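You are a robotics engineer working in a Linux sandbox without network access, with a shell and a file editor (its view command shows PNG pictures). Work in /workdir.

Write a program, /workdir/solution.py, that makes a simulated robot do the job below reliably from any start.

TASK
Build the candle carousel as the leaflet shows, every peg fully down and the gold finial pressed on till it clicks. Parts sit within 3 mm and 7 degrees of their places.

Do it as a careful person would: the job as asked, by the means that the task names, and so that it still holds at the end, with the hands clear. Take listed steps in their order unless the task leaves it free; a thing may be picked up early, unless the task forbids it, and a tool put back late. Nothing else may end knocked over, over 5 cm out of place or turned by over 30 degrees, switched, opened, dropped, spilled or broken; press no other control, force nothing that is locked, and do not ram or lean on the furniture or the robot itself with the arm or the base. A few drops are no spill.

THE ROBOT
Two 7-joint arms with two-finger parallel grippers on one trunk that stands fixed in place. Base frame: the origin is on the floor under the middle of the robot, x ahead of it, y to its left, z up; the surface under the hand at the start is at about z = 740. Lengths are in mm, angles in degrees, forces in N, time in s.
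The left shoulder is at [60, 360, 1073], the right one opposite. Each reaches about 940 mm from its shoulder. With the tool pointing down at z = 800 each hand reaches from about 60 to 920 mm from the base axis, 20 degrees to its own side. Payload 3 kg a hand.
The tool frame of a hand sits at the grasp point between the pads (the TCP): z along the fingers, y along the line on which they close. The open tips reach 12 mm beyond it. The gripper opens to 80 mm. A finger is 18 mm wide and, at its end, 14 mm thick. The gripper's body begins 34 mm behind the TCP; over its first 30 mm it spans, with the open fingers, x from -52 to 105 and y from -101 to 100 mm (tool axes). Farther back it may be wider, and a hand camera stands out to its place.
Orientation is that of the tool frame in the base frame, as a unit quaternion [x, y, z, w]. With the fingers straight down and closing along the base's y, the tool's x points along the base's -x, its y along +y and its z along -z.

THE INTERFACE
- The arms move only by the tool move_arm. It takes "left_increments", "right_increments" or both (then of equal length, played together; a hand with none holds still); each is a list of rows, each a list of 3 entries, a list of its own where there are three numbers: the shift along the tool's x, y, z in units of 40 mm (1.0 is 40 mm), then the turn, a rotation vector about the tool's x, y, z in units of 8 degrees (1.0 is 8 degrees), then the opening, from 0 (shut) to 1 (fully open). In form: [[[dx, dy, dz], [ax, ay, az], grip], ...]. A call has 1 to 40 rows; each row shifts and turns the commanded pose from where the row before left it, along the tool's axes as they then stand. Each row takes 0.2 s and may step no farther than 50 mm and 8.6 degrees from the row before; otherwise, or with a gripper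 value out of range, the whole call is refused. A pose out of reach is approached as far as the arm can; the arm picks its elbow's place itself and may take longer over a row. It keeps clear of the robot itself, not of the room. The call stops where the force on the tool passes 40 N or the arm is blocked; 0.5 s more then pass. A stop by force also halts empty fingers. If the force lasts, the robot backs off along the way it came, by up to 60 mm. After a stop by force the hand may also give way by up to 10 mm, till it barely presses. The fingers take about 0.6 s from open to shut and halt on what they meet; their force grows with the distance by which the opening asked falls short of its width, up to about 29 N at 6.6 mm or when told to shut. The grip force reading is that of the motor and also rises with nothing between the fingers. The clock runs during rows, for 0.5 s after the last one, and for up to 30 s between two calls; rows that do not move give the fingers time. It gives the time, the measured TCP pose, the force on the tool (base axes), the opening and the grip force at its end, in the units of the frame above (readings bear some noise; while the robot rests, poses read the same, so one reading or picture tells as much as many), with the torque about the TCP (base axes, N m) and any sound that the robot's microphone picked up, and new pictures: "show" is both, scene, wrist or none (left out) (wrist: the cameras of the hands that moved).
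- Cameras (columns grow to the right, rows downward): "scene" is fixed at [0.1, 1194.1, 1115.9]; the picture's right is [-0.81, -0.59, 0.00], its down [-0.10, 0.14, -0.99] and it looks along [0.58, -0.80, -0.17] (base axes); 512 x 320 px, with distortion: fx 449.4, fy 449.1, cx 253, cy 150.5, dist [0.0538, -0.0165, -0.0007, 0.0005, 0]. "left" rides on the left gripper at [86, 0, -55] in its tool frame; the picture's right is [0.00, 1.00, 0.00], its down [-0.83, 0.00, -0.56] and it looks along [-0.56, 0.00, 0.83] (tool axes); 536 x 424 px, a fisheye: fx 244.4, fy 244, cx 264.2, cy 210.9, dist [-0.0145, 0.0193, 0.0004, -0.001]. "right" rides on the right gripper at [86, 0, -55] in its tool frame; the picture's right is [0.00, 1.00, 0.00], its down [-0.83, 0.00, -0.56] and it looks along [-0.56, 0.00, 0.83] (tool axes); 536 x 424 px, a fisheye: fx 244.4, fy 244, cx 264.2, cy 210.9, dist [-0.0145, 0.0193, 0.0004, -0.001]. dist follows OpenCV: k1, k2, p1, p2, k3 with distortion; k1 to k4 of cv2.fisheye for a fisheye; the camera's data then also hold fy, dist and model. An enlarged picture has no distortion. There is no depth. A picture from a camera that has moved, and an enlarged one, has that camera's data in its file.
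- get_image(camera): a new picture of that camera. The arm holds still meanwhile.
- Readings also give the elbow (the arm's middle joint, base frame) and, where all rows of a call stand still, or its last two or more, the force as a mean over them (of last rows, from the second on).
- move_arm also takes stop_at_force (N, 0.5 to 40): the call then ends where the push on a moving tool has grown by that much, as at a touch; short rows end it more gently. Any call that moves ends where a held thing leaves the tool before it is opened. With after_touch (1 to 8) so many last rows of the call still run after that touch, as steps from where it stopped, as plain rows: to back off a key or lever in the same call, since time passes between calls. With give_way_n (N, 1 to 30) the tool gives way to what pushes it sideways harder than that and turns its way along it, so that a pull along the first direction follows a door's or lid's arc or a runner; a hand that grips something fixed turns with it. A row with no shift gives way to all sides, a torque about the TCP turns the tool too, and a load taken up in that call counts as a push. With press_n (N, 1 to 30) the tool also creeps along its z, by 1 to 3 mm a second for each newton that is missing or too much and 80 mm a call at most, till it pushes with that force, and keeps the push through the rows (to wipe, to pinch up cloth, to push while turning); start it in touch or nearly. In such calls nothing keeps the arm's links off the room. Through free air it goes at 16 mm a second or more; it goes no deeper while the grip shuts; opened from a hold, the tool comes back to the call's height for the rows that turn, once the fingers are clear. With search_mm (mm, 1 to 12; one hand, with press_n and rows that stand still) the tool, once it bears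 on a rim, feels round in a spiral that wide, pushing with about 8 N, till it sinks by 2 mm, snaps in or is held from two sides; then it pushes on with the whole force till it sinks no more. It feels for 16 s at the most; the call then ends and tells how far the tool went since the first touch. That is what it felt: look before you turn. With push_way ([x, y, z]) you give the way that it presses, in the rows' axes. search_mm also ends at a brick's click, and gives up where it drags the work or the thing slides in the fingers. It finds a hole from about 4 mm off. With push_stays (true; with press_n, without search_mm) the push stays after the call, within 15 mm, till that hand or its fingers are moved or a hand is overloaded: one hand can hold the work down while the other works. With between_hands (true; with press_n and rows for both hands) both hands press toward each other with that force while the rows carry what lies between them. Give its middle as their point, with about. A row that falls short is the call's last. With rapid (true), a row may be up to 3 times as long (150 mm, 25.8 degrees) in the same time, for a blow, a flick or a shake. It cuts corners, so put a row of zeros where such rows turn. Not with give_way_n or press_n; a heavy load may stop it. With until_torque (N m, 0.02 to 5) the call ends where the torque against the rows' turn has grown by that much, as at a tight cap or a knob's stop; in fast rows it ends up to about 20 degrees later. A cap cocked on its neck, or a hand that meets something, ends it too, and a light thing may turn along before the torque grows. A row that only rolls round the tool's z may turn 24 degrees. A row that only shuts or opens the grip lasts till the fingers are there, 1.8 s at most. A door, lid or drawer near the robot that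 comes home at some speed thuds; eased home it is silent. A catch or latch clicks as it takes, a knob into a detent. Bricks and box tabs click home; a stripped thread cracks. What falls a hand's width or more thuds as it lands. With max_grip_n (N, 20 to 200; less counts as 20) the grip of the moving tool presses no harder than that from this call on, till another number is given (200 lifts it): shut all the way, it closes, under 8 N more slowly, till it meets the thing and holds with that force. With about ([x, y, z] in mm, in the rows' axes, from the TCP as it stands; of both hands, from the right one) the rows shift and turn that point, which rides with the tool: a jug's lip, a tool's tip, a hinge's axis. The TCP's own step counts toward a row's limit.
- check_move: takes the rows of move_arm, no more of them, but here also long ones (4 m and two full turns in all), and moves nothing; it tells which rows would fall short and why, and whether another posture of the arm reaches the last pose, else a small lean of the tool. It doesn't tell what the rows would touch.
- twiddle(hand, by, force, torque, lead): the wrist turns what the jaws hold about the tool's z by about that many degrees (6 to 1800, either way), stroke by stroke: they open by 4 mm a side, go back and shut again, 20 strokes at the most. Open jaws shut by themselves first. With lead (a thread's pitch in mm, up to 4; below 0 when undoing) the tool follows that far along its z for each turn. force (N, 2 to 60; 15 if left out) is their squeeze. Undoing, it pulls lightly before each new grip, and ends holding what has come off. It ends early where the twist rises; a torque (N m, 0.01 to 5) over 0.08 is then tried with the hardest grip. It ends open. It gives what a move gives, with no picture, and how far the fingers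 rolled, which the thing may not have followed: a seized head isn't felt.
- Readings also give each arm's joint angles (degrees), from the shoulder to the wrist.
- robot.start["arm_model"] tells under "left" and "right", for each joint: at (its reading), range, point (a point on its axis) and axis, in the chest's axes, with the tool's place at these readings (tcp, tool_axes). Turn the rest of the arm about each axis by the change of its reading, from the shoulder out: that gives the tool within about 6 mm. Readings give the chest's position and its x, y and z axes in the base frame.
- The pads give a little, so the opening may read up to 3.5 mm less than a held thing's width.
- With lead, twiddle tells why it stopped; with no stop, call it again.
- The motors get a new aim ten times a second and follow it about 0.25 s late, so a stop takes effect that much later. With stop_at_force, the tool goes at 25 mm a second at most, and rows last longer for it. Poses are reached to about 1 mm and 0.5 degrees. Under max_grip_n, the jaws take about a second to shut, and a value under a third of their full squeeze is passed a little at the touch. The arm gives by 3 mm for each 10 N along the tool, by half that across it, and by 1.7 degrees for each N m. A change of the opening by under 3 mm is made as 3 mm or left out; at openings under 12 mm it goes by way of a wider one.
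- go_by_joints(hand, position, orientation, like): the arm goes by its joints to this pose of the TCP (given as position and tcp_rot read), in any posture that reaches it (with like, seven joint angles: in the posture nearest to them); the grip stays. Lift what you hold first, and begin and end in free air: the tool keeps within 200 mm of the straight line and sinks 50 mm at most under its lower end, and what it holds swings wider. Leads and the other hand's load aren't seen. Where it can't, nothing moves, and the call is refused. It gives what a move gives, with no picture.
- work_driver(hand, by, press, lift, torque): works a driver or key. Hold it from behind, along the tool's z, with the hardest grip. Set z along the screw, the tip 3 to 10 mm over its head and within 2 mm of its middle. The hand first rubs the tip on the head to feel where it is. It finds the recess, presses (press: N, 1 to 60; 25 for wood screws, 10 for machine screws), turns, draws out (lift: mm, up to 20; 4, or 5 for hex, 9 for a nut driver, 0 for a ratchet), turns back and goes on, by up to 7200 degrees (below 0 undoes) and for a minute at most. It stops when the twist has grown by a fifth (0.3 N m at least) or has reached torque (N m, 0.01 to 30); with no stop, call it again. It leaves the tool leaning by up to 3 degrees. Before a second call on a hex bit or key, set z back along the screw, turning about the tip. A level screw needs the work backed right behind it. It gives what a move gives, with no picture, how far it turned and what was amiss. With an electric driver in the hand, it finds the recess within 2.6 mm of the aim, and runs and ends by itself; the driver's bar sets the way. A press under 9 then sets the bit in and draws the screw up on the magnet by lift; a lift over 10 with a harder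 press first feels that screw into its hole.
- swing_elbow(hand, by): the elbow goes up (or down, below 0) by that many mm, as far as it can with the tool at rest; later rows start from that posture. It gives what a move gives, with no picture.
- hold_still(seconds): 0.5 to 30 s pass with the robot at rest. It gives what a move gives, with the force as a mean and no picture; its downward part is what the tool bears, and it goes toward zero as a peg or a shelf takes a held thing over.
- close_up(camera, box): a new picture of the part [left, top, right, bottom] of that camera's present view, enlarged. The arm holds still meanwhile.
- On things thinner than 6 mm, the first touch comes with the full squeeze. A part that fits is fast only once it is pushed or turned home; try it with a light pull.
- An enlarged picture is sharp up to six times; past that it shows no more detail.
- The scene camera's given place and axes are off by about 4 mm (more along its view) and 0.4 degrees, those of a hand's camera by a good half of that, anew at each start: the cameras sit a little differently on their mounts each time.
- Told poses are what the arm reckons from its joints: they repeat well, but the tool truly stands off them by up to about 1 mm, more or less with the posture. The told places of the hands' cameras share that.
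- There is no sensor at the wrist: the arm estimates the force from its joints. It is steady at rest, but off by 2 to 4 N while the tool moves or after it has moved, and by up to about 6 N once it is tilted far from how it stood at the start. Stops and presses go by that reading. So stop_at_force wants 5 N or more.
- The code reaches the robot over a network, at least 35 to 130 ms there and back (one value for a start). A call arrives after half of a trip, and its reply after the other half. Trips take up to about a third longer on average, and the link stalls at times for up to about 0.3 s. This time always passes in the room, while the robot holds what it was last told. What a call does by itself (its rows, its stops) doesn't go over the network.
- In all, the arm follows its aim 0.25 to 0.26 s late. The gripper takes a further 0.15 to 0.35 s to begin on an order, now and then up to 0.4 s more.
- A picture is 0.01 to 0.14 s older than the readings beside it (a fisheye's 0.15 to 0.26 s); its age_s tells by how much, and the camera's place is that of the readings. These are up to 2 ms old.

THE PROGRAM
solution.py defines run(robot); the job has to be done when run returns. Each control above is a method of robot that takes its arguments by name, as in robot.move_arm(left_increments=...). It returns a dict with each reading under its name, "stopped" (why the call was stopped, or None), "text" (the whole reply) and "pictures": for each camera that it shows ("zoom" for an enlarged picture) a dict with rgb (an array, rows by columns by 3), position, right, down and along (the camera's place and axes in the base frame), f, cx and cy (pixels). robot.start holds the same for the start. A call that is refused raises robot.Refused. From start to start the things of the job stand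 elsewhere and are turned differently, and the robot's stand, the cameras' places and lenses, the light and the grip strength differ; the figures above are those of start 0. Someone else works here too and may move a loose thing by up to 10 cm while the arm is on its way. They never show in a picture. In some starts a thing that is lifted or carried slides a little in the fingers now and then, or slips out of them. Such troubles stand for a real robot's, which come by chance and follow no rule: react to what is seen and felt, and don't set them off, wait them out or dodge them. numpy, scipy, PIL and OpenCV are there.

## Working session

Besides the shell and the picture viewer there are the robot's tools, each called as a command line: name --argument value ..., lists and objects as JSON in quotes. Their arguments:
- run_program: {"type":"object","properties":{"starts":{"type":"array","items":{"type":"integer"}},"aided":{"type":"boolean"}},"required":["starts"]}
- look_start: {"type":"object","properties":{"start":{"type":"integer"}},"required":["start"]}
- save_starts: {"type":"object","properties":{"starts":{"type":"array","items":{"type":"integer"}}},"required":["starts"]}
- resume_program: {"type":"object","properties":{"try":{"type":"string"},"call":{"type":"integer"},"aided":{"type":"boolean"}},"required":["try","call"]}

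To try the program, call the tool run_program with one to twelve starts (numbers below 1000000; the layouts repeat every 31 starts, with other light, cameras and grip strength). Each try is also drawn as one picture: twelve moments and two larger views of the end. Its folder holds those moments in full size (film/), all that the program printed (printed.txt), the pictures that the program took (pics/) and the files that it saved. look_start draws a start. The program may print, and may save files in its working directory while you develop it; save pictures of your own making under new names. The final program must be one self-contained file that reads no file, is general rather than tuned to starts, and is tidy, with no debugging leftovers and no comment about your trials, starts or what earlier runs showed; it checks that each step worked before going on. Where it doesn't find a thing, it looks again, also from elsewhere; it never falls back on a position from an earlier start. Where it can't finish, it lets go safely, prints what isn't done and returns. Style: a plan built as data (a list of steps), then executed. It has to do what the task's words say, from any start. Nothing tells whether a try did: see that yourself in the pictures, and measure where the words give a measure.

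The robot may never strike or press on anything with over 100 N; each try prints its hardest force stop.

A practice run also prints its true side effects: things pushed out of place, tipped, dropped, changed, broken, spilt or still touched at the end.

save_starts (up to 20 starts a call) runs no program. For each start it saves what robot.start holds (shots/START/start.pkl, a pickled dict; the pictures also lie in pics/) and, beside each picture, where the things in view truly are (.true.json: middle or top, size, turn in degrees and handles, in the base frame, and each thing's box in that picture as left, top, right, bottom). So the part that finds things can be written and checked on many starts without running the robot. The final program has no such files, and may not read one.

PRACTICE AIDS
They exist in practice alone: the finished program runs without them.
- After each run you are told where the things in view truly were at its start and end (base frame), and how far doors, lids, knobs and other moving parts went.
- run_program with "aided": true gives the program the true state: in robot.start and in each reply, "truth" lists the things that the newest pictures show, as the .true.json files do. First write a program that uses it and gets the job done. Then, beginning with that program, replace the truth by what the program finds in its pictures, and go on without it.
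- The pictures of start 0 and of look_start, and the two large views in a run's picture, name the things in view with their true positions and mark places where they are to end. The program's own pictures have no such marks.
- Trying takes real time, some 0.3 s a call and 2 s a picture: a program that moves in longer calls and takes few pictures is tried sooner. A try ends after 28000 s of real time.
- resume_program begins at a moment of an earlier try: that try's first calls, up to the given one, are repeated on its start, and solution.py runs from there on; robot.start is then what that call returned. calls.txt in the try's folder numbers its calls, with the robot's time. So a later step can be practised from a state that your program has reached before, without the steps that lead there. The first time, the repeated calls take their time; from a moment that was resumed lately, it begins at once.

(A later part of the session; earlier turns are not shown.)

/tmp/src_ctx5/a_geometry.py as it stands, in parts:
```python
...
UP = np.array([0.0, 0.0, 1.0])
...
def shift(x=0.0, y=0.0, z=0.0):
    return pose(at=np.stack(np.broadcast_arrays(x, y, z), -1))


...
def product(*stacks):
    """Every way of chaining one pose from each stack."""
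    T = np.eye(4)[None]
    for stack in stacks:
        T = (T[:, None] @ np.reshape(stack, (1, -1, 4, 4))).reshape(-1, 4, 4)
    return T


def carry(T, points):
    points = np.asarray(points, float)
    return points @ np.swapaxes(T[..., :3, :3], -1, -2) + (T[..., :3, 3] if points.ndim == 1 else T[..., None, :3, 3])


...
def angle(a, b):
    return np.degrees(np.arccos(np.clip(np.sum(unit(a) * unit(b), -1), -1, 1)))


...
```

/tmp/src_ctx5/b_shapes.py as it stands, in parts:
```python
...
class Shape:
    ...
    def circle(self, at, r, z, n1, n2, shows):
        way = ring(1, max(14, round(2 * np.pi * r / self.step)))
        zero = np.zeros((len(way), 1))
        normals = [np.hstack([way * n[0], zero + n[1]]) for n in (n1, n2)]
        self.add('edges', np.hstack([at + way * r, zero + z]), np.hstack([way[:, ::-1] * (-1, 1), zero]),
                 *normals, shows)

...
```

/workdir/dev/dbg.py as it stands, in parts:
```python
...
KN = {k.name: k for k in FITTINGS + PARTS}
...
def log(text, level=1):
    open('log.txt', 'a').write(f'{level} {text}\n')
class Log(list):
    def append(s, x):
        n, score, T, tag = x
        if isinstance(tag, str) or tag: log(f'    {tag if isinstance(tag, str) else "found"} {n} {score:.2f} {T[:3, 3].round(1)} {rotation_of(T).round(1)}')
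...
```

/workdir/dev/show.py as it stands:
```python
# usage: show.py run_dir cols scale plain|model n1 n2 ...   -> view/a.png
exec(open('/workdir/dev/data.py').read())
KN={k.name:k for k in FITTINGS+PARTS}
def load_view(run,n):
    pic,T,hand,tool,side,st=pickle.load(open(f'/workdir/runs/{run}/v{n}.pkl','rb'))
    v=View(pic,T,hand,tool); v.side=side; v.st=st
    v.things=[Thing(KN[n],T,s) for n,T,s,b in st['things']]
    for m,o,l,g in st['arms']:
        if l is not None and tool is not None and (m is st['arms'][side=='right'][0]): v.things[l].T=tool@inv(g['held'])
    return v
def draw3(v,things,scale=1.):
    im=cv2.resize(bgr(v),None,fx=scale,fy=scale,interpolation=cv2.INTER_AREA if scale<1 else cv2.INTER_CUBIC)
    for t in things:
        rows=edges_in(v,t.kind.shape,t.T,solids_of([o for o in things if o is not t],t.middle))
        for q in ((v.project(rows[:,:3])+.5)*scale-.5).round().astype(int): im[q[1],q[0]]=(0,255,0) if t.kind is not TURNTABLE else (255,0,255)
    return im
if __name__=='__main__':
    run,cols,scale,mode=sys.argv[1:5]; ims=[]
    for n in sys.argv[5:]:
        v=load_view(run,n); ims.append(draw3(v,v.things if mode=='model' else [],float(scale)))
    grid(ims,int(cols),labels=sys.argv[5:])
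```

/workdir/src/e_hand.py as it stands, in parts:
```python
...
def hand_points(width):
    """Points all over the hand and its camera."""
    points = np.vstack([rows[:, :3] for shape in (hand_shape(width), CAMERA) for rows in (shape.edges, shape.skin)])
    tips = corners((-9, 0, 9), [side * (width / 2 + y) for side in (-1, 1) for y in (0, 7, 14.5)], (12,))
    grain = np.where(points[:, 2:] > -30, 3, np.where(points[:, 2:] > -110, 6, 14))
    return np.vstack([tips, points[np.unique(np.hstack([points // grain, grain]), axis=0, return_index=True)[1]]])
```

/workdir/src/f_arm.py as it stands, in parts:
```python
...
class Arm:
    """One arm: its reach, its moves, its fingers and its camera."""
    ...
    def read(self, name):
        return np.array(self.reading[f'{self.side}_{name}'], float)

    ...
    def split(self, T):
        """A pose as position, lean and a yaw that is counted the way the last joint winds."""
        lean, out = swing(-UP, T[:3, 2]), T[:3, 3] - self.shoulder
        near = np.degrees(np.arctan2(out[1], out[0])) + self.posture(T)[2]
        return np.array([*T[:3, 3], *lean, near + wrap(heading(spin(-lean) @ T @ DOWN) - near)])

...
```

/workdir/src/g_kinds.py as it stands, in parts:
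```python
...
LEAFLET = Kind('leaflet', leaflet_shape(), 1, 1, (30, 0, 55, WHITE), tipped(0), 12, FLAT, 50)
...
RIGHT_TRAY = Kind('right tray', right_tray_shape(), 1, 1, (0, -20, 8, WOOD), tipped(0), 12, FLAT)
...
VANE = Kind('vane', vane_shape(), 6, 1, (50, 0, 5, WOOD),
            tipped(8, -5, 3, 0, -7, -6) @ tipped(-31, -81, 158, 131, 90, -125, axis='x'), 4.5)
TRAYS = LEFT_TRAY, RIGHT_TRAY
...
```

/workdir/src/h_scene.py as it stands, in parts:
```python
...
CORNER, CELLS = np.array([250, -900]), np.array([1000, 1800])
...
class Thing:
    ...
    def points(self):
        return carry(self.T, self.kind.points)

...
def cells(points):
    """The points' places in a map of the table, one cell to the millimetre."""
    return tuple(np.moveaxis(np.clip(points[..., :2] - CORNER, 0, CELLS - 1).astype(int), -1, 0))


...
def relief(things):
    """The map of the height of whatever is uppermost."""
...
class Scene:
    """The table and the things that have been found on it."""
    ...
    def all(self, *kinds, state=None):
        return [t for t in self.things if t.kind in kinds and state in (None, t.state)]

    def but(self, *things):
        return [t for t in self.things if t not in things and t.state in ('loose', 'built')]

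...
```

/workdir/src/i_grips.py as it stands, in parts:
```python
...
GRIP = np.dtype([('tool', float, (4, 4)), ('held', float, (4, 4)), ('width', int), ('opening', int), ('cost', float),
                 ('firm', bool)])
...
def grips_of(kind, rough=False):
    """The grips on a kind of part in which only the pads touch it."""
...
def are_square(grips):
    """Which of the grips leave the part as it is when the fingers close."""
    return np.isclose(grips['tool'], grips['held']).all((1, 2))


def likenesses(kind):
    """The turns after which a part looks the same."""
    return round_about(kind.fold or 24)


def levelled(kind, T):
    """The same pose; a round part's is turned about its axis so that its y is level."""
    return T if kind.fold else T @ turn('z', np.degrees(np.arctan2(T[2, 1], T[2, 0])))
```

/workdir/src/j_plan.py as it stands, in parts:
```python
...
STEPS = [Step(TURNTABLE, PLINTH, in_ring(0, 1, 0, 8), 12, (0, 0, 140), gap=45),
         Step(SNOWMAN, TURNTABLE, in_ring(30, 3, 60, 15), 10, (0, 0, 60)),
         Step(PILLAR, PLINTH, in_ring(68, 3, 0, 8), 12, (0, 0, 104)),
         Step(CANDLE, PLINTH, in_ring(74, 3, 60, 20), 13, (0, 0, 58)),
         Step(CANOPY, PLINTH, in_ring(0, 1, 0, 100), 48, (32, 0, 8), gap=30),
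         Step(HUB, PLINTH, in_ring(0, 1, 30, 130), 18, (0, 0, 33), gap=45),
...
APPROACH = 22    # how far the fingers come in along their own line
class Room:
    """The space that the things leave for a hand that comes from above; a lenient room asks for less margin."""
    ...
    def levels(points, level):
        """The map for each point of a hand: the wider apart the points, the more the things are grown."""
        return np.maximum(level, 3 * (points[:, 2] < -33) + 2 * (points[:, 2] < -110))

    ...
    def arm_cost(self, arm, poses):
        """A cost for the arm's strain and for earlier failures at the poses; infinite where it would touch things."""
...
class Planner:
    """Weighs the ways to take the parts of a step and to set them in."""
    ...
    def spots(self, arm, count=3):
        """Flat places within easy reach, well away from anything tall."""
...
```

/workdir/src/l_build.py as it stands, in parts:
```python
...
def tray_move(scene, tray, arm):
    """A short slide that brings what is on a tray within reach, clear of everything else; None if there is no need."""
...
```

View /workdir/runs/022_start16/film.png

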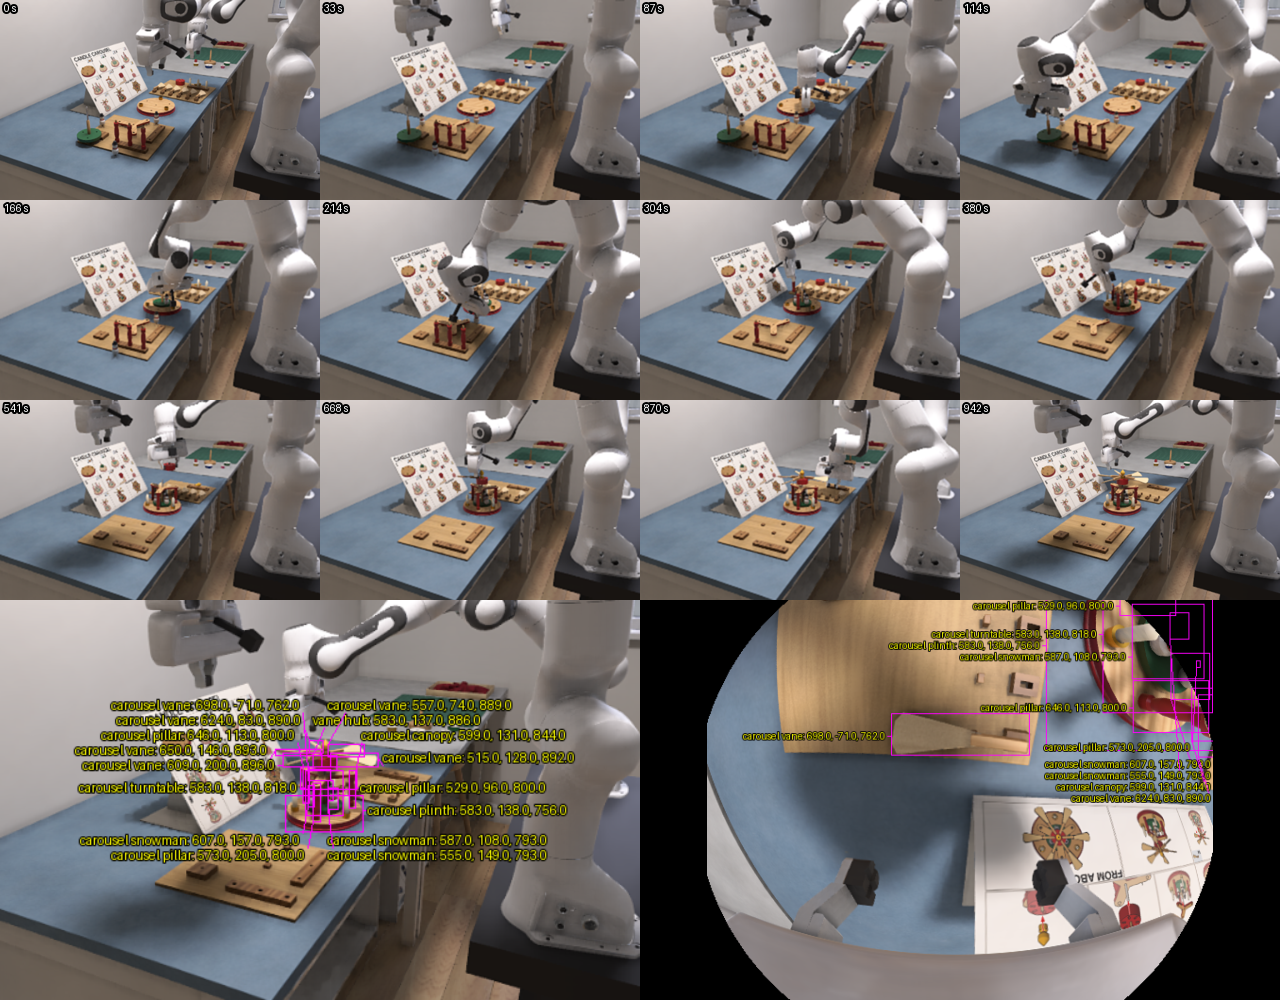

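```bash
cd /workdir; cat > dev/lg.sh <<'EOF'
#!/bin/bash
# usage: lg.sh run from_pattern  -> level 1 log from the first line matching
grep '^1' /workdir/runs/$1/log.txt | grep -v -e found -e sweep | cut -c3-170 | sed -e 's/ \[0. 0. 0.\]//g' -e 's/^    / /' | sed -n "/${2:-CP}/,/${3:-NEVERMATCH}/p"
EOF
chmod +x dev/lg.sh; dev/lg.sh 022_start16 | grep -e down -e TROUBLE -e heading | head -30; dev/lg.sh 022_start16 "fetch..'finial"
```

```text
 down 0 0  turntable -0.96 [ 0.5 -0.2 -0. ]
 down 0 0  snowman -0.67 [-0.1  0.7 -0. ]
 down 0 0  snowman -0.61 [ 0.4 -0.1 -0. ]
 down 0 0  snowman -0.76 [ 0.5  0.3 -0. ]
 heading turntable -0.52
 down 0 0  pillar 0.80 [ 0.6  0.3 -0. ]
 down 0 0  pillar 0.41 [ 0.4 -0.  -0. ]
 down 0 0  pillar 1.05 [ 0.6 -0.  -0. ]
 down 0 0  candle -0.02 [-0.2 -0.1 -0. ]
 down 0 0  candle -1.02 [-0.5 -0.1 -0. ]
 down 0 0  candle -0.52 [-0.3  0.5 -0. ]
 down 0 0  canopy -0.40 [-0.   0.7 -0. ]
 down 0 0  hub -1.17 [ 0.6  0.3 -0. ]
 down 0 0  finial 9.53 [ 0.2  0.4 -0. ]
 down 0 0  finial 1.52 [-0.   0.4 -0. ]
 down 0 0  vane 0.00 [ 0.9 -0.3 -0. ]
 TROUBLE the vane does not go fully down 0.00
 down 0 0  vane -0.73 [ 0.4 -0.1 -0. ]
 down 0 0  vane -0.28 [ 0.3 -0.  -0. ]
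 down 0 0  vane -0.67 [ 0.  -0.2 -0. ]
 TROUBLE the vane does not go fully down 0.00
 down 0 0  vane -0.64 [-0.1 -0.3 -0. ]
 TROUBLE there is no way to take a vane 0.00
 TROUBLE there is no way to take a vane 0.00
 TROUBLE there is no way to take a vane 0.00
CP 351 fetch ['finial']  real 840
 review finial 0.74 [ 526.  -202.9  757.1] [  95.8   39.1 -110.7]
CP 357 take  right finial at [ 511. -216.  759.] tilt 53 twist 0 w20 firm True [-4.    0.   26.73] real 858
 grip w19.2 finial 0.61 [-0.2 -0.3 -0.1] [-0.6  0.3 -0.4]
CP 364 set_in ['finial'] [583. 138. 894.] tilt 30 blind 0.0 real 871
 grip w19.2 finial 0.60 [-0.3  0.1  0. ] [0.3 0.5 0.2]
 base hub 0.84 [ 0.3  0.7 -1.1] [0.  0.1 0. ]
 down 0 0  finial 9.53 [ 0.2  0.4 -0. ]
 grip w19.4 finial 0.57 [-0.3  0.   0. ] [-0.   0.3  0.1]
 base hub 0.82 [-0.3  0.3  0.1] [-0.   0.3  0.1]
 touch ray [-0.6   0.76 -0.26] finial 0.49 [ 0.7 -1.2  0. ]
 down 0 0  finial 1.52 [-0.   0.4 -0. ]
 seated finial 0.72 [ 1.7 -2.   3. ] [1.9 1.3 6. ]
CP 380 press ['finial', 'finial']  real 921
  #384 t611.4 r n19 [582.5 133.9 947.7] F[-1.2 -0.2  3.9] w0.0 q[ 41  36   2  84  -2  58 -91] {'stop_at_force': 26} stopped in row 19 (right hand): the force on the too
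 pressed snap finial -2.29
CP 386 fetch ['vane']  real 947
 review vane 0.75 [502.9  -4.9 764.6] [  3.2   2.4 -95. ]
CP 393 take  left vane at [498. -58. 765.] tilt 19 twist 0 w9 firm True [18.52  0.   12.93] real 963
 grip w8.3 vane 0.55 [ 0.3  0.1 -0.7] [-0.5 -1.8 -0.4]
CP 400 set_in ['vane'] [601. 142. 893.] tilt 17 blind 0.4 real 974
 grip w8.1 vane 0.60 [-0.3 -0.1  0.3] [-0.1  0.9  0.1]
 base hub 0.67 [ 0.5 -2.1 -0.6] [-1.2  0.8 -0.1]
 down 0 0  vane 0.00 [ 0.9 -0.3 -0. ]
 grip w8.1 vane 0.52 [0.3 0.3 3. ] [ 1.2  3.2 -0.1]
 seated vane 0.64 [1.2 0.3 2.8] [ 1.   7.2 -0.5]
CP 412 press ['vane', 'vane']  real 1008
 pressed  vane -0.99
 seated vane 0.31 [1.2 0.3 2.6] [ 2.   8.1 -0.4]
CP 419 press ['vane', 'vane']  real 1030
 pressed  vane -0.66
 seated vane 0.33 [1.3 0.5 2.6] [ 2.1  8.5 -0.1]
 TROUBLE the vane does not go fully down 0.00
CP 425 fetch ['vane']  real 1048
 review vane 0.73 [604.6 140.3 892.8] [-0.8  6.   7.9]
CP 430 press ['vane', 'vane']  real 1057
 pressed  vane 0.97
 seated vane 0.52 [2.8 0.1 0.2] [-2.1  5.9 -0.5]
CP 437 press ['vane', 'vane']  real 1079
 pressed  vane 1.53
 seated vane 0.55 [ 2.8 -0.   0.3] [-2.3  6.1 -0.5]
CP 443 fetch ['vane']  real 1100
 review vane 0.81 [602.3 -13.7 763.5] [  3.    2.2 -94.9]
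CP 448 take  left vane at [598. -66. 765.] tilt 18 twist 0 w9 firm True [23.52  0.   12.93] real 1115
 grip w8.3 vane 0.57 [ 0.6  0.4 -1.2] [ 1.  -2.8 -0.4]
CP 455 set_in ['vane'] [590. 155. 892.] tilt 18 blind 0.6 real 1129
 grip w8.3 vane 0.56 [-0.  -0.  -0.1] [ 0.1 -0.2  0.1]
 base hub 0.65 [ 0.2  0.  -0.1] [-0.2  2.2 -0.2]
 down 0 0  vane -0.73 [ 0.4 -0.1 -0. ]
 grip w8.3 vane 0.58 [ 0.   0.1 -0. ] [ 0.2 -0.1 -0. ]
 seated vane 0.68 [2.2 2.7 2.2] [-7.   0.6  0.3]
CP 467 press ['vane', 'vane']  real 1168
 pressed  vane -0.27
 seated vane 0.48 [1.7 2.7 0.3] [-5.6  0.6 -0.3]
CP 474 fetch ['vane']  real 1190
 review vane 0.78 [552.6  -8.9 764.2] [  3.1   2.5 -94.9]
CP 479 take  left vane at [548. -62. 765.] tilt 19 twist 0 w9 firm True [18.52  0.   12.93] real 1206
 grip w8.3 vane 0.51 [ 0.4  0.3 -0.3] [ 0.4 -1.2 -0.5]
CP 486 set_in ['vane'] [564. 135. 892.] tilt 16 blind 0.3 real 1221
 grip w8.3 vane 0.67 [ 0.2 -0.1 -0. ] [-0.4 -0.5  0.1]
 base hub 0.54 [ 0.5 -0.   0.6] [-1.7  0.5 -0. ]
 down 0 0  vane -0.28 [ 0.3 -0.  -0. ]
 grip w8.2 vane 0.64 [1.5 0.7 1.4] [ 4.4  5.2 -0.2]
 seated vane 0.59 [-0.3  0.2  2. ] [-2.  -2.8  0.4]
CP 497 fetch ['vane']  real 1272
 review vane 0.79 [652.2 -17.4 764.5] [  3.3   2.4 -94.9]
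CP 502 take  left vane at [648. -70. 765.] tilt 19 twist 0 w9 firm True [18.52  0.   12.93] real 1284
 grip w8.3 vane 0.55 [ 0.3  0.2 -0.7] [ 0.8 -1.8 -0.1]
CP 509 set_in ['vane'] [595. 122. 893.] tilt 17 blind 0.3 real 1299
 grip w8.3 vane 0.65 [ 0.2  0.  -0.2] [-0.1 -0.7 -0.1]
 base hub 0.56 [-1.1 -0.3 -0.5] [-1.7  0.6  0.2]
 down 0 0  vane -0.67 [ 0.  -0.2 -0. ]
 grip w8.3 vane 0.60 [-0.   0.2  0.1] [ 0.7  0.2 -0.2]
 seated vane 0.60 [ 1.1 -0.4  3.5] [ 3.6  5.6 -0.6]
CP 520 press ['vane', 'vane']  real 1344
 pressed  vane -1.39
 seated vane 0.43 [ 1.2 -0.5  4.6] [ 3.9  4.6 -0.6]
CP 527 press ['vane', 'vane']  real 1366
 pressed  vane -2.67
 seated vane 0.43 [ 1.3 -0.5  4.5] [ 4.2  4.4 -0.8]
 TROUBLE the vane does not go fully down 0.00
CP 533 fetch ['vane']  real 1387
 review vane 0.70 [595.2 122.3 892.8] [ -0.8   5.6 -52.8]
CP 537 press ['vane', 'vane']  real 1396
 pressed  vane 1.42
 seated vane 0.56 [0.8 0.  0.1] [ 0.5  6.1 -0.7]
CP 544 press ['vane', 'vane']  real 1418
 pressed  vane 1.77
 seated vane 0.55 [ 0.5 -0.1  0.1] [ 0.5  6.1 -0.7]
CP 550 fetch ['vane']  real 1441
 review vane 0.79 [453.1  -1.5 764.4] [  3.4   3.2 -94.9]
CP 555 take  left vane at [449. -54. 765.] tilt 19 twist 0 w9 firm True [18.52  0.   12.93] real 1452
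 grip w8.3 vane 0.42 [ 0.4  0.  -0.4] [-0.2 -1.4 -0.2]
CP 562 set_in ['vane'] [575. 120. 892.] tilt 16 blind 0.3 real 1466
 grip w8.3 vane 0.62 [ 0.2  0.  -0.2] [-0.1 -0.8 -0. ]
 base hub 0.53 [0.4 0.6 0.1] [ 0.9  2.1 -0.9]
 down 0 0  vane -0.64 [-0.1 -0.3 -0. ]
 grip w8.3 vane 0.60 [ 0.1  0.4 -0. ] [ 1.2 -0.2 -0.3]
 seated vane 0.62 [ 0.3 -1.3  2. ] [ 5.3 -0.9 -0.1]
CP 573 press ['vane', 'vane']  real 1513
 pressed  vane -0.39
 seated vane 0.32 [ 0.4 -1.6  1.1] [ 5.3 -1.  -0. ]
CP 580 fetch ['vane']  real 1538
 review vane 0.79 [704.  -21.4 759.3] [  1.7   1.1 -95.2]
 review vane 0.80 [703.8 -22.2 759.1] [ -0.8  -0.2 -95.7]
 TROUBLE there is no way to take a vane 0.00
CP 591 fetch ['vane']  real 1568
 review vane 0.81 [703.9 -22.2 759.1] [ -1.2  -0.4 -95.8]
 review vane 0.78 [704.  -21.7 759. ] [ -0.3   0.6 -95.5]
 TROUBLE there is no way to take a vane 0.00
CP 599 fetch ['vane']  real 1584
 review vane 0.79 [703.7 -22.  759.1] [ -1.    0.3 -95.6]
 review vane 0.79 [704.1 -22.  759.1] [ -1.3  -0.4 -95.8]
 TROUBLE there is no way to take a vane 0.00
CP 607 fetch ['vane']  real 1599
Traceback (most recent call last):
```

```bash
cd /workdir; dev/lg.sh 022_start25 | grep -e down -e TROUBLE -e heading -e set_in| head -40;  dev/lg.sh 022_start25 "fetch..'finial"; grep -n 'force on the tool passed\|stopped' runs/022_start3/log.txt | grep -v stop_at_force | grep '^[0-9]*:2' | cut -c1-250
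```

```text
CP 75 set_in ['turntable'] [637.  72. 746.] tilt 15 blind 4.1 real 196
 down 0 0  turntable -0.36 [ 0.9 -0.6 -0. ]
CP 97 set_in ['snowman'] [617.  92. 762.] tilt 30 blind 0.0 real 254
 down 0 0  snowman -0.34 [ 0.7  0.2 -0. ]
CP 119 set_in ['snowman'] [668.  79. 763.] tilt 44 blind 0.0 real 312
 down 0 0  snowman -0.82 [-0.1  0.4 -0. ]
CP 144 set_in ['snowman'] [630.  42. 763.] tilt 45 blind 6.2 real 383
 down 0 0  snowman -0.95 [ 0.1 -1.  -0. ]
 heading turntable 1.16
CP 171 set_in ['pillar'] [572.  53. 747.] tilt 15 blind 0.0 real 438
 down 0 0  pillar -0.18 [-0.  -0.2 -0. ]
CP 193 set_in ['pillar'] [656. 137. 748.] tilt 15 blind 0.0 real 478
 down 0 0  pillar -0.09 [ 0.8  0.1 -0. ]
CP 217 set_in ['pillar'] [686.  23. 748.] tilt 15 blind 0.0 real 522
 down 0 0  pillar -0.19 [ 0.3  0.1 -0. ]
CP 239 set_in ['candle'] [619.  -0. 760.] tilt 14 blind 0.0 real 567
 down 0 0  candle -0.23 [ 0.1  0.3 -0. ]
CP 266 set_in ['candle'] [586. 124. 759.] tilt 15 blind 0.1 real 624
 TROUBLE there is no room for the hand over the plinth 0.00
CP 272 set_in ['candle'] [585. 124. 759.] tilt 15 blind 0.1 real 639
 TROUBLE there is no room for the hand over the plinth 0.00
CP 278 set_in ['candle'] [585. 124. 759.] tilt 15 blind 0.1 real 658
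 TROUBLE there is no room for the hand over the plinth 0.00
CP 284 set_in ['candle'] [586. 124. 759.] tilt 16 blind 0.1 real 674
 TROUBLE there is no room for the hand over the plinth 0.00
CP 290 set_in ['candle'] [585. 124. 759.] tilt 15 blind 0.1 real 689
 down 0 0  candle 0.17 [ 0.4  0.4 -0. ]
CP 312 set_in ['candle'] [709.  91. 759.] tilt 1 blind 0.0 real 735
 down 0 0  candle -0.59 [ 0.3 -0.1 -0. ]
CP 336 set_in ['canopy'] [638.  72. 840.] tilt 0 blind 4.2 real 796
 down 0 0  canopy -0.37 [ 1.4 -0.3 -0. ]
CP 360 set_in ['hub'] [638.  71. 870.] tilt 0 blind 0.0 real 877
 down 0 0  hub -1.92 [ 0.2 -0.1 -0. ]
CP 382 set_in ['finial'] [638.  72. 893.] tilt 91 blind 0.1 real 933
 down 0 0  finial 2.32 [ 1.   0.7 -0. ]
CP 413 set_in ['vane'] [644.  53. 891.] tilt 16 blind 0.5 real 1021
 down 0 0  vane -1.04 [-0.3 -0.2 -0. ]
 TROUBLE the vane does not go fully down 0.00
CP 370 fetch ['finial']  real 915
 review finial 0.73 [ 695.4 -370.2  756.2] [-82.1  45.6  82.5]
CP 375 take  right finial at [ 688. -353.  758.] tilt 6 twist 0 w20 firm True [ 8.  0. 25.] real 924
 grip w19.6 finial 0.54 [0.3 0.5 0. ] [ 1.  -0.7 -0.4]
CP 382 set_in ['finial'] [638.  72. 893.] tilt 91 blind 0.1 real 933
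 grip w19.6 finial 0.49 [-0.   0.1  0.1] [0.4 0.2 0.5]
 base hub 0.69 [ 0.9 -0.4 -1.9] [0.3 0.1 0.5]
 down 0 0  finial 2.32 [ 1.   0.7 -0. ]
 seated finial 0.67 [-0.6  1.1  4.4] [ 0.4  0.2 -2.6]
CP 393 press ['finial', 'finial']  real 968
  #397 t638.2 r n19 [635.9  69.1 946.9] F[ 1.  -0.6  4.3] w0.0 q[ 17  40  26  84 -19  60 -88] {'stop_at_force': 26} stopped in row 18 (right hand): the force on the too
 pressed snap finial -3.05
CP 399 fetch ['vane']  real 991
 review vane 0.82 [ 543.  -129.9  763.2] [  2.6   1.7 -91.5]
CP 406 take  left vane at [ 542. -183.  765.] tilt 17 twist 0 w9 firm True [23.52  0.   12.93] real 1008
 grip w8.3 vane 0.55 [ 0.3  0.2 -0.3] [ 0.7 -1.  -0.2]
CP 413 set_in ['vane'] [644.  53. 891.] tilt 16 blind 0.5 real 1021
 grip w8.3 vane 0.63 [ 0. -0. -0.] [ 0.3 -0.1  0.1]
 base hub 0.66 [-0.5  0.2  1. ] [-0.8  1.3  0.1]
 down 0 0  vane -1.04 [-0.3 -0.2 -0. ]
 grip w8.3 vane 0.54 [ 0.   0.2 -0.2] [ 0.7 -0.2 -0.1]
 seated vane 0.64 [ 0.3 -1.5  3.3] [ 6.4  2.4 -0.4]
CP 424 press ['vane', 'vane']  real 1059
 pressed  vane -1.62
 seated vane 0.33 [ 0.5 -1.4  2.8] [ 7.   2.6 -0.7]
CP 431 press ['vane', 'vane']  real 1080
 pressed  vane -0.78
 seated vane 0.30 [ 0.6 -1.5  2.5] [ 6.9  2.1 -0.8]
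 TROUBLE the vane does not go fully down 0.00
CP 437 fetch ['vane']  real 1103
Traceback (most recent call last):
```

```bash
cd /workdir; ls runs/022_start16/v5[89]* runs/022_start3/v53*; python3 dev/show.py 022_start16 2 1.1 model 582 584 588 590; sed -n '/CP 580/,/TROUBLE/p' runs/022_start16/log.txt | cut -c1-200
```

```text
runs/022_start16/v580.pkl
runs/022_start16/v585.pkl
runs/022_start16/v587.pkl
runs/022_start16/v589.pkl
runs/022_start16/v591.pkl
runs/022_start16/v593.pkl
runs/022_start16/v595.pkl
runs/022_start16/v597.pkl
runs/022_start16/v599.pkl
runs/022_start3/v532.pkl
runs/022_start3/v535.pkl
runs/022_start3/v537.pkl
1 CP 580 fetch ['vane']  real 1538
2   #582 t914.9 l n28 [ 619.3  540.1 1140.3] F[-0.4  2.2  2.4] w0.0 q[-22   5   4 102   0  73 -18]   
2   #584 t920.5 r n22 [ 737.1 -111.9  888.8] F[-0.8 -1.3 -0.8] w79.6 q[25 45 -8 77  8 63 16]   
2   #585 picture
2   #586 t922.1 r n5 [736.7 -74.4 887.7] F[-0.1 -0.8 -0.1] w79.6    
2   #587 picture
1     review vane 0.79 [704.  -21.4 759.3] [  1.7   1.1 -95.2]
2   #588 t924.4 r n5 [ 737.1 -112.1  884.2] F[ 0.   0.7 -1.1] w79.6    
2   #589 picture
2   #590 t926.0 r n5 [736.7 -74.1 884.2] F[ 0.9 -0.7 -0.1] w79.6    
2   #591 picture
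1     review vane 0.80 [703.8 -22.2 759.1] [ -0.8  -0.2 -95.7]
1     TROUBLE there is no way to take a vane 0.00 [0. 0. 0.] [0. 0. 0.]Traceback (most recent call last):
  File "/workdir/dev/show.py", line 20, in <module>
    v=load_view(run,n); ims.append(draw3(v,v.things if mode=='model' else [],float(scale)))
  File "/workdir/dev/show.py", line 5, in load_view
    pic,T,hand,tool,side,st=pickle.load(open(f'/workdir/runs/{run}/v{n}.pkl','rb'))
                                        ~~~~^^^^^^^^^^^^^^^^^^^^^^^^^^^^^^^^^^^^^^
FileNotFoundError: [Errno 2] No such file or directory: '/workdir/runs/022_start16/v582.pkl'
```

```bash
cd /workdir; python3 dev/show.py 022_start16 2 1.1 model 585 587 589 591
```

```text
(no output)
```

View /workdir/view/a.png

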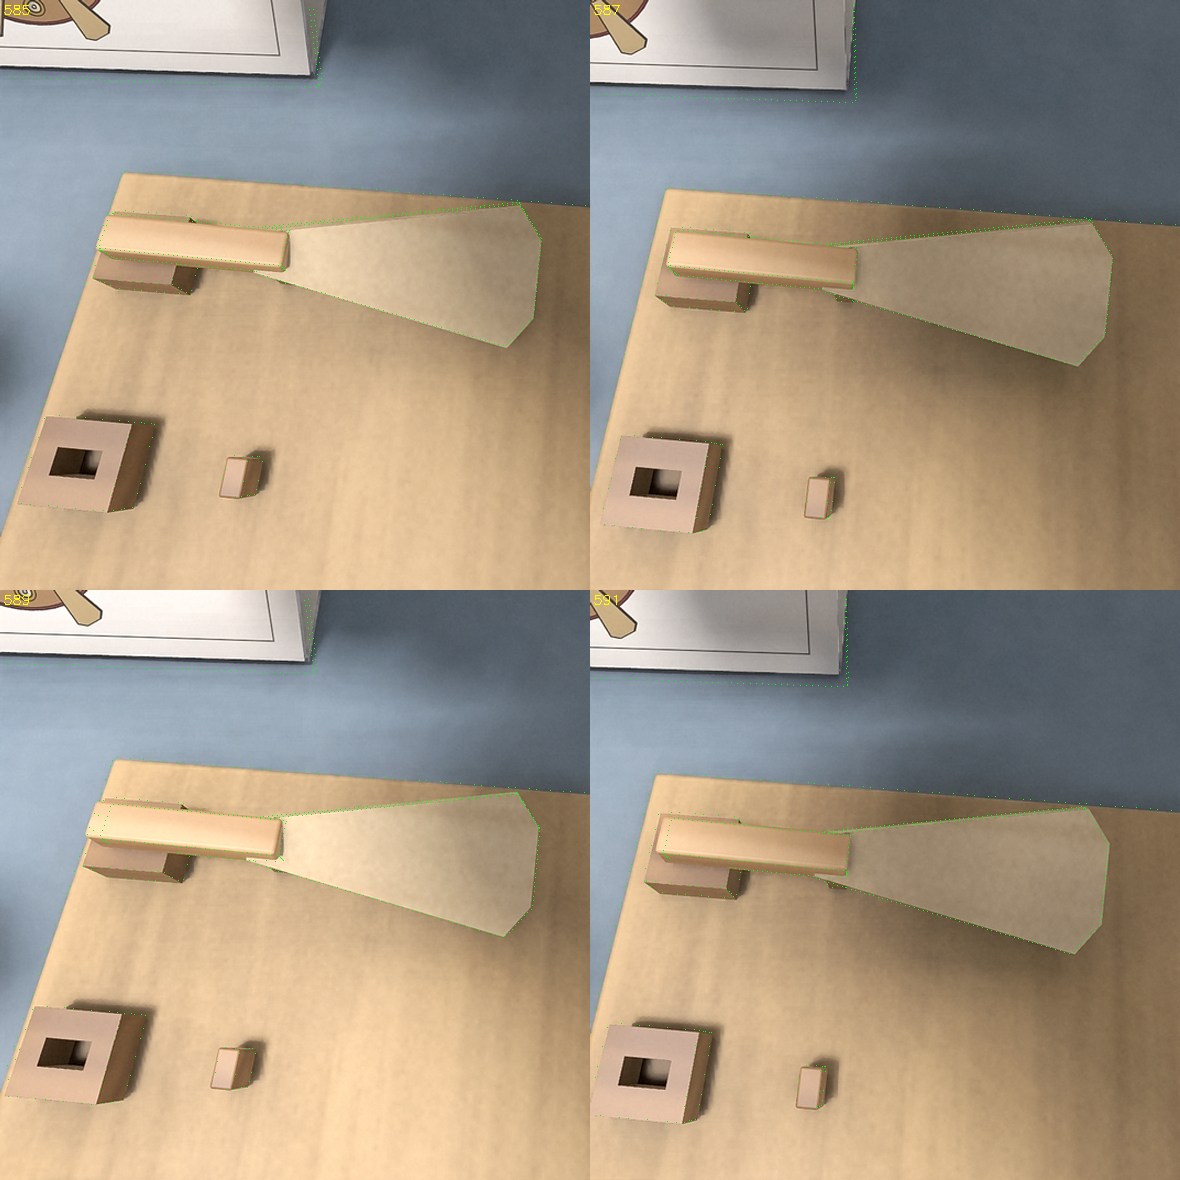

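```bash
cd /workdir; cat dev/t_why.py; cat dev/t_find.py | head -40; grep -n "def arm_of" -A14 dev/*.py | head -30
```

```text
exec(open("dev/t_plan.py").read().split("\nif __name__")[0])
def why(s,name,x,y):
    sc=load_scene(f'/tmp/scene{s}.pkl'); arms=[arm_of(s,k) for k in ('left','right')]
    t=min(sc.all(KN[name]),key=lambda t:norm(t.middle[:2]-(x,y)))
    order=[st.kind for st in STEPS]
    sc.things=[o for o in sc.things if o is t or o.kind not in order[:order.index(t.kind)+1]]
    room,around=Room(sc.but(t)),Room(sc.but())
    print(s,name,t.middle,'low',t.points[:,2].min().round(1),'z',t.T[:3,2],'x',t.T[:3,0])
    for rough in (False,True):
        g=grips_of(t.kind,rough); tools=product(levelled(t.kind,t.T),likenesses(t.kind))[None]@g['tool'][:,None]
        gi=np.repeat(np.arange(len(g)),tools.shape[1]); tools=tools.reshape(-1,4,4); ok=angle(tools[:,:3,2],-UP)<70
        tools,gi=tools[ok],gi[ok]; M=[]
        for i,T in zip(gi,tools):
            c,o=hand_points(int(g['width'][i])),hand_points(int(g['opening'][i]))
            def m(r,P,pts):
                W=carry(P,pts); body=pts[:,2]<-33
                return (W[:,2]-r.maps[(2*body,)+cells(W)]-np.where(body,4,.7))
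            mo=m(room,T,o); f=o[:,2]>-33
            M.append([m(room,T,c[c[:,2]>-33]).min(),mo[f].min(),mo[~f].min(),m(around,T@shift(z=-APPROACH),o).min()])
        M=np.array(M); A=np.array([room.arm_cost(a,tools) for a in arms]).min(0)
        print(' rough' if rough else ' fine',len(M),'closed,open,body,approach,arm',(M>0).sum(0),np.isfinite(A).sum(),'fingers&body',(M[:,:3]>0).all(1).sum(),'all',((M>0).all(1)&np.isfinite(A)).sum())
        for k in np.argsort(-M.min(1)+99*~np.isfinite(A))[:2]: print('    ',M[k],A[k].round(1),g['tool'][gi[k]][:3,3],tools[k][:3,2],g['width'][gi[k]])
if __name__=='__main__':
    for a in sys.argv[1:]:
        s,n,x,y=a.split(','); why(int(s),n,float(x),float(y))
exec(open('dev/data.py').read())
import os
KN={k.name:k for k in FITTINGS+PARTS}
def load_scene(path):
    sc=Scene(); sc.table,l=pickle.load(open(path,'rb')); sc.things=[Thing(KN[n],T) for n,T in l]; return sc
def save_scene(sc,path): pickle.dump((sc.table,[(t.kind.name,t.T) for t in sc.things]),open(path,'wb'))
def errors(s,sc):
    out=''
    for t in truth_of(s):
        n=t['name'].split()[-1]
        if n not in KN: continue
        c={'vane':(50,0,2),'snowman':(0,0,30),'turntable':(0,0,70),'hub':(0,0,16.5),'pillar':(0,0,52),'plinth':(0,0,16.5),'canopy':(17,0,4)}[n]
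        e=[(norm(carry(x.T@S,c)-t['centre']),abs(angle(x.T[:3,2],UP)-t['tilt'])) for x in sc.all(KN[n]) for S in (round_about(3) if n=='canopy' else [SAME])]
        e=min(e,default=(99,99))
        if e[0]>5.5 or e[1]>7: out+=f' !{n}{t["centre"]} t{t["tilt"]} e={e[0]:.0f},{e[1]:.0f}'
    return out
if __name__=='__main__':
  ims=[]
  for s in map(int,sys.argv[2:]):
    over,V=views_of(s); VL,VR=V[:3],V[3:]
    f=f'/tmp/fit{s}.pkl'
    if not os.path.exists(f):
        sc=Scene(); sc.find_table(over)
        for k in FITTINGS: sc.search(k,over,.1)
        boards=sorted(sc.all(LEFT_TRAY,RIGHT_TRAY),key=lambda t:-t.T[1,3]); pl=sc.all(PLINTH)[0]; sc.things=sc.but(*boards,pl)
        for k,b,v in zip((LEFT_TRAY,RIGHT_TRAY),boards,(VL,VR)): sc.accept(k,product(b.T,round_about(2)),v[:2],3,FLAT,.2)
        sc.accept(PLINTH,product(pl.T,round_about(12)[:4]),VL[1:],3,FLAT,.2)
        save_scene(sc,f)
    sc=load_scene(f); line=f'{s}:'
    for k in PARTS:
        LOG.clear(); t=time.time(); sc.search(k,(VL if k in (TURNTABLE,PILLAR,CANOPY,SNOWMAN) else VR)[:2],.1)
        line+=f' {k.name[:4]} {" ".join("%.0f"%(100*x[1]) for x in LOG if x[3])}|{100*max([x[1] for x in LOG if not x[3]],default=0):.0f}'
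    print(line,errors(s,sc),'rolls',[(round(np.degrees(np.arctan2(x.T[2,1],x.T[2,2]))),round(np.degrees(np.arcsin(x.T[2,0])))) for x in sc.all(VANE) if x.T[2,2]<.99],flush=True); save_scene(sc,f'/tmp/scene{s}.pkl')
    for v in (VL[1],VR[1]): ims.append(cv2.rotate(draw2(v,sc.things,.6),cv2.ROTATE_90_COUNTERCLOCKWISE))
  grid(ims,4,sys.argv[1],flip=False)
dev/data.py:3:def arm_of(s,side):
dev/data.py-4-    class R: start=pickle.load(open(f'/workdir/shots/{s}/start.pkl','rb'))
dev/data.py-5-    return Arm(R,side)
dev/data.py-6-def scan_of(s): return pickle.load(open(f'/workdir/runs/011_start{s}/scan.pkl','rb'))
dev/data.py-7-def seen(a,pic,w):
dev/data.py-8-    a.reading=dict(a.reading); a.reading[a.side+'_width']=w; return a.seen(pic)
dev/data.py-9-def truth_of(s):
dev/data.py-10-    out={}
dev/data.py-11-    for c in ('scene','left','right'):
dev/data.py-12-        for t in json.load(open(f'/workdir/shots/{s}/pics/000_{c}.true.json'))['things']: out[t['name'],tuple(t['centre'])]=t
dev/data.py-13-    return list(out.values())
dev/data.py-14-def sheets_of(s,mounts=None,pitch=.6):
dev/data.py-15-    d=scan_of(s); out={}; A={k:arm_of(s,k) for k in ('left','right')}
dev/data.py-16-    for k,a in A.items():
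dev/data.py-17-        if mounts: a.mount=mounts[s,k]
```

```bash
cd /workdir; cat > dev/state.py <<'EOF'
# scene_of(run, call) -> scene, arms from a checkpoint; why(scene, arms, thing) explains missing grasps
exec(open("/workdir/dev/t_plan.py").read().split("\nif __name__")[0])
def scene_of(run,call):
    d=pickle.load(open(f'/workdir/runs/{run}/{"end" if call=="end" else f"cp{call}"}.pkl','rb'))
    class R: start=pickle.load(open(f'/workdir/runs/{run}/start.pkl','rb'))
    arms=[Arm(R,k) for k in ('left','right')]
    sc=Scene(); sc.table=np.unpackbits(d['table']).reshape(CELLS); th=sc.things=[Thing(KN[n],T,st) for n,T,st,b in d['things']]
    for t,r in zip(th,d['things']): t.base=None if r[3] is None else th[r[3]]
    for a,(m,o,l,g) in zip(arms,d['arms']):
        a.mount,a.opening,a.load=m,o,None if l is None else th[l]
        if g is not None:
            a.hold=np.zeros(1,GRIP)[0]
            for k in g: a.hold[k]=g[k]
    return sc,arms
def why(sc,arms,t,top=2):
    room,around=Room(sc.but(t)),Room(sc.but())
    print(t.kind.name,t.middle,'low',t.points[:,2].min().round(1),'z',t.T[:3,2],'x',t.T[:3,0])
    for rough in (False,True):
        g=grips_of(t.kind,rough)
        if not len(g): continue
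        if t.kind is VANE and t.T[2,2]>.99: g=g[are_square(g)]
        tools=product(levelled(t.kind,t.T),likenesses(t.kind))[None]@g['tool'][:,None]
        gi=np.repeat(np.arange(len(g)),tools.shape[1]); tools=tools.reshape(-1,4,4); ok=angle(tools[:,:3,2],-UP)<70
        tools,gi=tools[ok],gi[ok]; M=[]; Wp=[]
        for i,T in zip(gi,tools):
            c,o=hand_points(int(g['width'][i])),hand_points(int(g['opening'][i])); worst=[]
            def m(r,P,pts):
                W=carry(P,pts); body=pts[:,2]<-33
                v=(W[:,2]-r.maps[(r.levels(pts,1+2*body),)+cells(W)]-np.where(body,4,.7)); worst.append((v.min(),pts[v.argmin()].round(),W[v.argmin()].round())); return v
            mo=m(room,T,o); f=o[:,2]>-33
            M.append([m(room,T,c[c[:,2]>-33]).min(),mo[f].min(),mo[~f].min(),m(around,T@shift(z=-APPROACH),o).min()]); Wp.append(min(worst,key=lambda w:w[0])[1:])
        M=np.array(M); A=np.array([room.arm_cost(a,tools) for a in arms]).min(0)
        print(' rough' if rough else ' fine',len(M),'closed,open,body,approach,arm',(M>0).sum(0),np.isfinite(A).sum(),'fingers&body',(M[:,:3]>0).all(1).sum(),'all',((M>0).all(1)&np.isfinite(A)).sum())
        for k in np.argsort(-M.min(1)+99*~np.isfinite(A))[:top]: print('    ',M[k],A[k].round(1),g['tool'][gi[k]][:3,3],tools[k][:3,2],g['width'][gi[k]],*Wp[k])
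def plot(sc,path='/workdir/view/a.png',marks=()):
    h=relief(sc.but()); im=cv2.applyColorMap(np.uint8(np.clip((h-740)**.5*16,0,255)),cv2.COLORMAP_TURBO); im[sc.table==0]//=2
    for p in marks: cv2.circle(im,tuple(int(v) for v in cells(np.array(p))[::-1]),4,(255,255,255),-1)
    cv2.imwrite(path,im[100:800,250:1550][::-1,::-1])
EOF
cat > /tmp/t.py <<'EOF'
exec(open('/workdir/dev/state.py').read())
for run,c in (('022_start16',580),('022_start16','end'),('022_start3',532)):
    sc,arms=scene_of(run,c)
    for t in sc.all(VANE,state='loose'): why(sc,arms,t)
    print([(t.kind.name,t.T[:3,3].round(1)) for t in sc.all(*TRAYS,LEAFLET)], tray_move(sc,sc.all(RIGHT_TRAY)[0],arms[1]))
sc,arms=scene_of('022_start3',544)
P=Planner(sc,arms,STEPS[-1]); sp=P.spots(arms[1]); print(sp); plot(sc,marks=sp)
EOF
python3 /tmp/t.py
```

```text
vane [698.92 -73.92 764.63] low 751.2 z [-0.   -0.06  1.  ] x [-0.09 -0.99 -0.06]
 fine 109 closed,open,body,approach,arm [56 54  0 10] 64 fingers&body 0 all 0
     [  6.28   7.13 -18.76  22.26] 0.4 [24.    0.   12.73] [ 0.05  0.55 -0.84] 9 [ 18. 101. -34.] [802. -58. 813.]
     [  6.28   7.13 -21.18  20.19] 0.3 [24.    0.   12.73] [ 0.05  0.55 -0.84] 9 [ -12. -101.  -34.] [801. -62. 810.]
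 rough 62 closed,open,body,approach,arm [48 48  0  7] 41 fingers&body 0 all 0
     [ 11.79  12.83 -15.74   0.34] 0.1 [26.29  0.   15.03] [ 0.06  0.68 -0.73] 10 [108.  -9. -45.] [ 701. -158.  736.]
     [  8.3    8.29 -19.23  -3.16] 0.1 [26.29  0.   11.53] [ 0.06  0.68 -0.73] 10 [108.  -9. -45.] [ 701. -158.  732.]
[('leaflet', array([768.5, 151.3, 738.1])), ('left tray', array([594.5, 442.2, 740. ])), ('right tray', array([ 569.4, -120.7,  739.7]))] None
vane [699.66 -74.16 760.8 ] low 743.5 z [0.01 0.02 1.  ] x [-0.1  -0.99  0.02]
 fine 109 closed,open,body,approach,arm [10 16  0  0] 51 fingers&body 0 all 0
     [ -0.71  -0.6  -28.68  -0.88] 0.6 [24.    0.   12.73] [ 0.04  0.48 -0.88] 9 [ 18. 101. -34.] [803. -56. 806.]
     [ -0.71  -0.6  -30.8   -0.88] 0.3 [24.    0.   12.73] [ 0.04  0.48 -0.88] 9 [ -12. -101.  -34.] [803. -61. 804.]
 rough 62 closed,open,body,approach,arm [10 14  0  2] 38 fingers&body 0 all 0
     [  4.81   4.93 -19.58   3.95] 0.2 [26.29  0.   15.03] [ 0.06  0.62 -0.78] 10 [ -20. -101.  -37.] [803. -65. 812.]
     [  1.31   1.43 -23.08   0.45] 0.2 [26.29  0.   11.53] [ 0.06  0.62 -0.78] 10 [ -20. -101.  -37.] [803. -65. 808.]
[('leaflet', array([768.5, 151.3, 738.1])), ('left tray', array([594.5, 442.2, 740. ])), ('right tray', array([ 569.4, -120.7,  739.7]))] None
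vane [ 620.8  -102.67  765.53] low 752.8 z [ 0.05 -0.09  1.  ] x [ 0.   -1.   -0.09]
 fine 109 closed,open,body,approach,arm [54 52  0  7] 68 fingers&body 0 all 0
     [ 4.73  5.51 -0.51 11.3 ] 0.2 [19.    0.   12.73] [-0.04  0.57 -0.82] 9 [108.  -9. -45.] [ 630. -184.  752.]
     [ 7.73  8.36 -0.93  3.15] 0.2 [24.    0.   12.73] [-0.04  0.57 -0.82] 9 [108.  -9. -45.] [ 630. -189.  751.]
 rough 62 closed,open,body,approach,arm [32 30  2  4] 48 fingers&body 2 all 2
     [13.25 14.32 21.78 19.02] 0.4 [25.68  0.   15.38] [-0.04  0.42 -0.91] 10 [ 9. -5.  1.] [626. -84. 774.]
     [ 9.77 10.84 18.3  16.62] 0.4 [25.68  0.   11.88] [-0.04  0.42 -0.91] 10 [ 9. -5.  1.] [626. -84. 771.]
vane [ 872.38 -101.91  764.91] low 751.4 z [-0.   -0.05  1.  ] x [-0.   -1.   -0.05]
 fine 109 closed,open,body,approach,arm [58 52 38 41] 0 fingers&body 23 all 0
     [14.12 14.09 38.12 36.08] inf [23.  0. 13.] [ 0.    0.05 -1.  ] 9 [ 9. 24. 12.] [848. -81. 763.]
     [14.12 14.09 42.73 36.08] inf [23.  0. 13.] [ 0.    0.05 -1.  ] 9 [ -9. -24.  12.] [848. -81. 763.]
 rough 62 closed,open,body,approach,arm [48 48 24 25] 0 fingers&body 20 all 0
     [11.56 14.23 41.41 15.27] inf [25.68  0.   15.38] [ 0.01  0.39 -0.92] 10 [-9. -5.  1.] [867. -83. 773.]
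     [11.56 14.23 25.22 15.27] inf [25.68  0.   15.38] [ 0.01  0.39 -0.92] 10 [9. 5. 1.] [867. -83. 773.]
[('leaflet', array([925.2, 173.7, 737.9])), ('left tray', array([745.6, 450.2, 739.7])), ('right tray', array([ 746.7, -159.3,  739.9]))] [[  1.   0.   0. -65.]
 [  0.   1.   0. -25.]
 [  0.   0.   1.   0.]
 [  0.   0.   0.   1.]]
[[ 650.   -350.    740.  ]
 [ 650.   -150.    748.11]
 [ 820.   -220.    747.52]]
```

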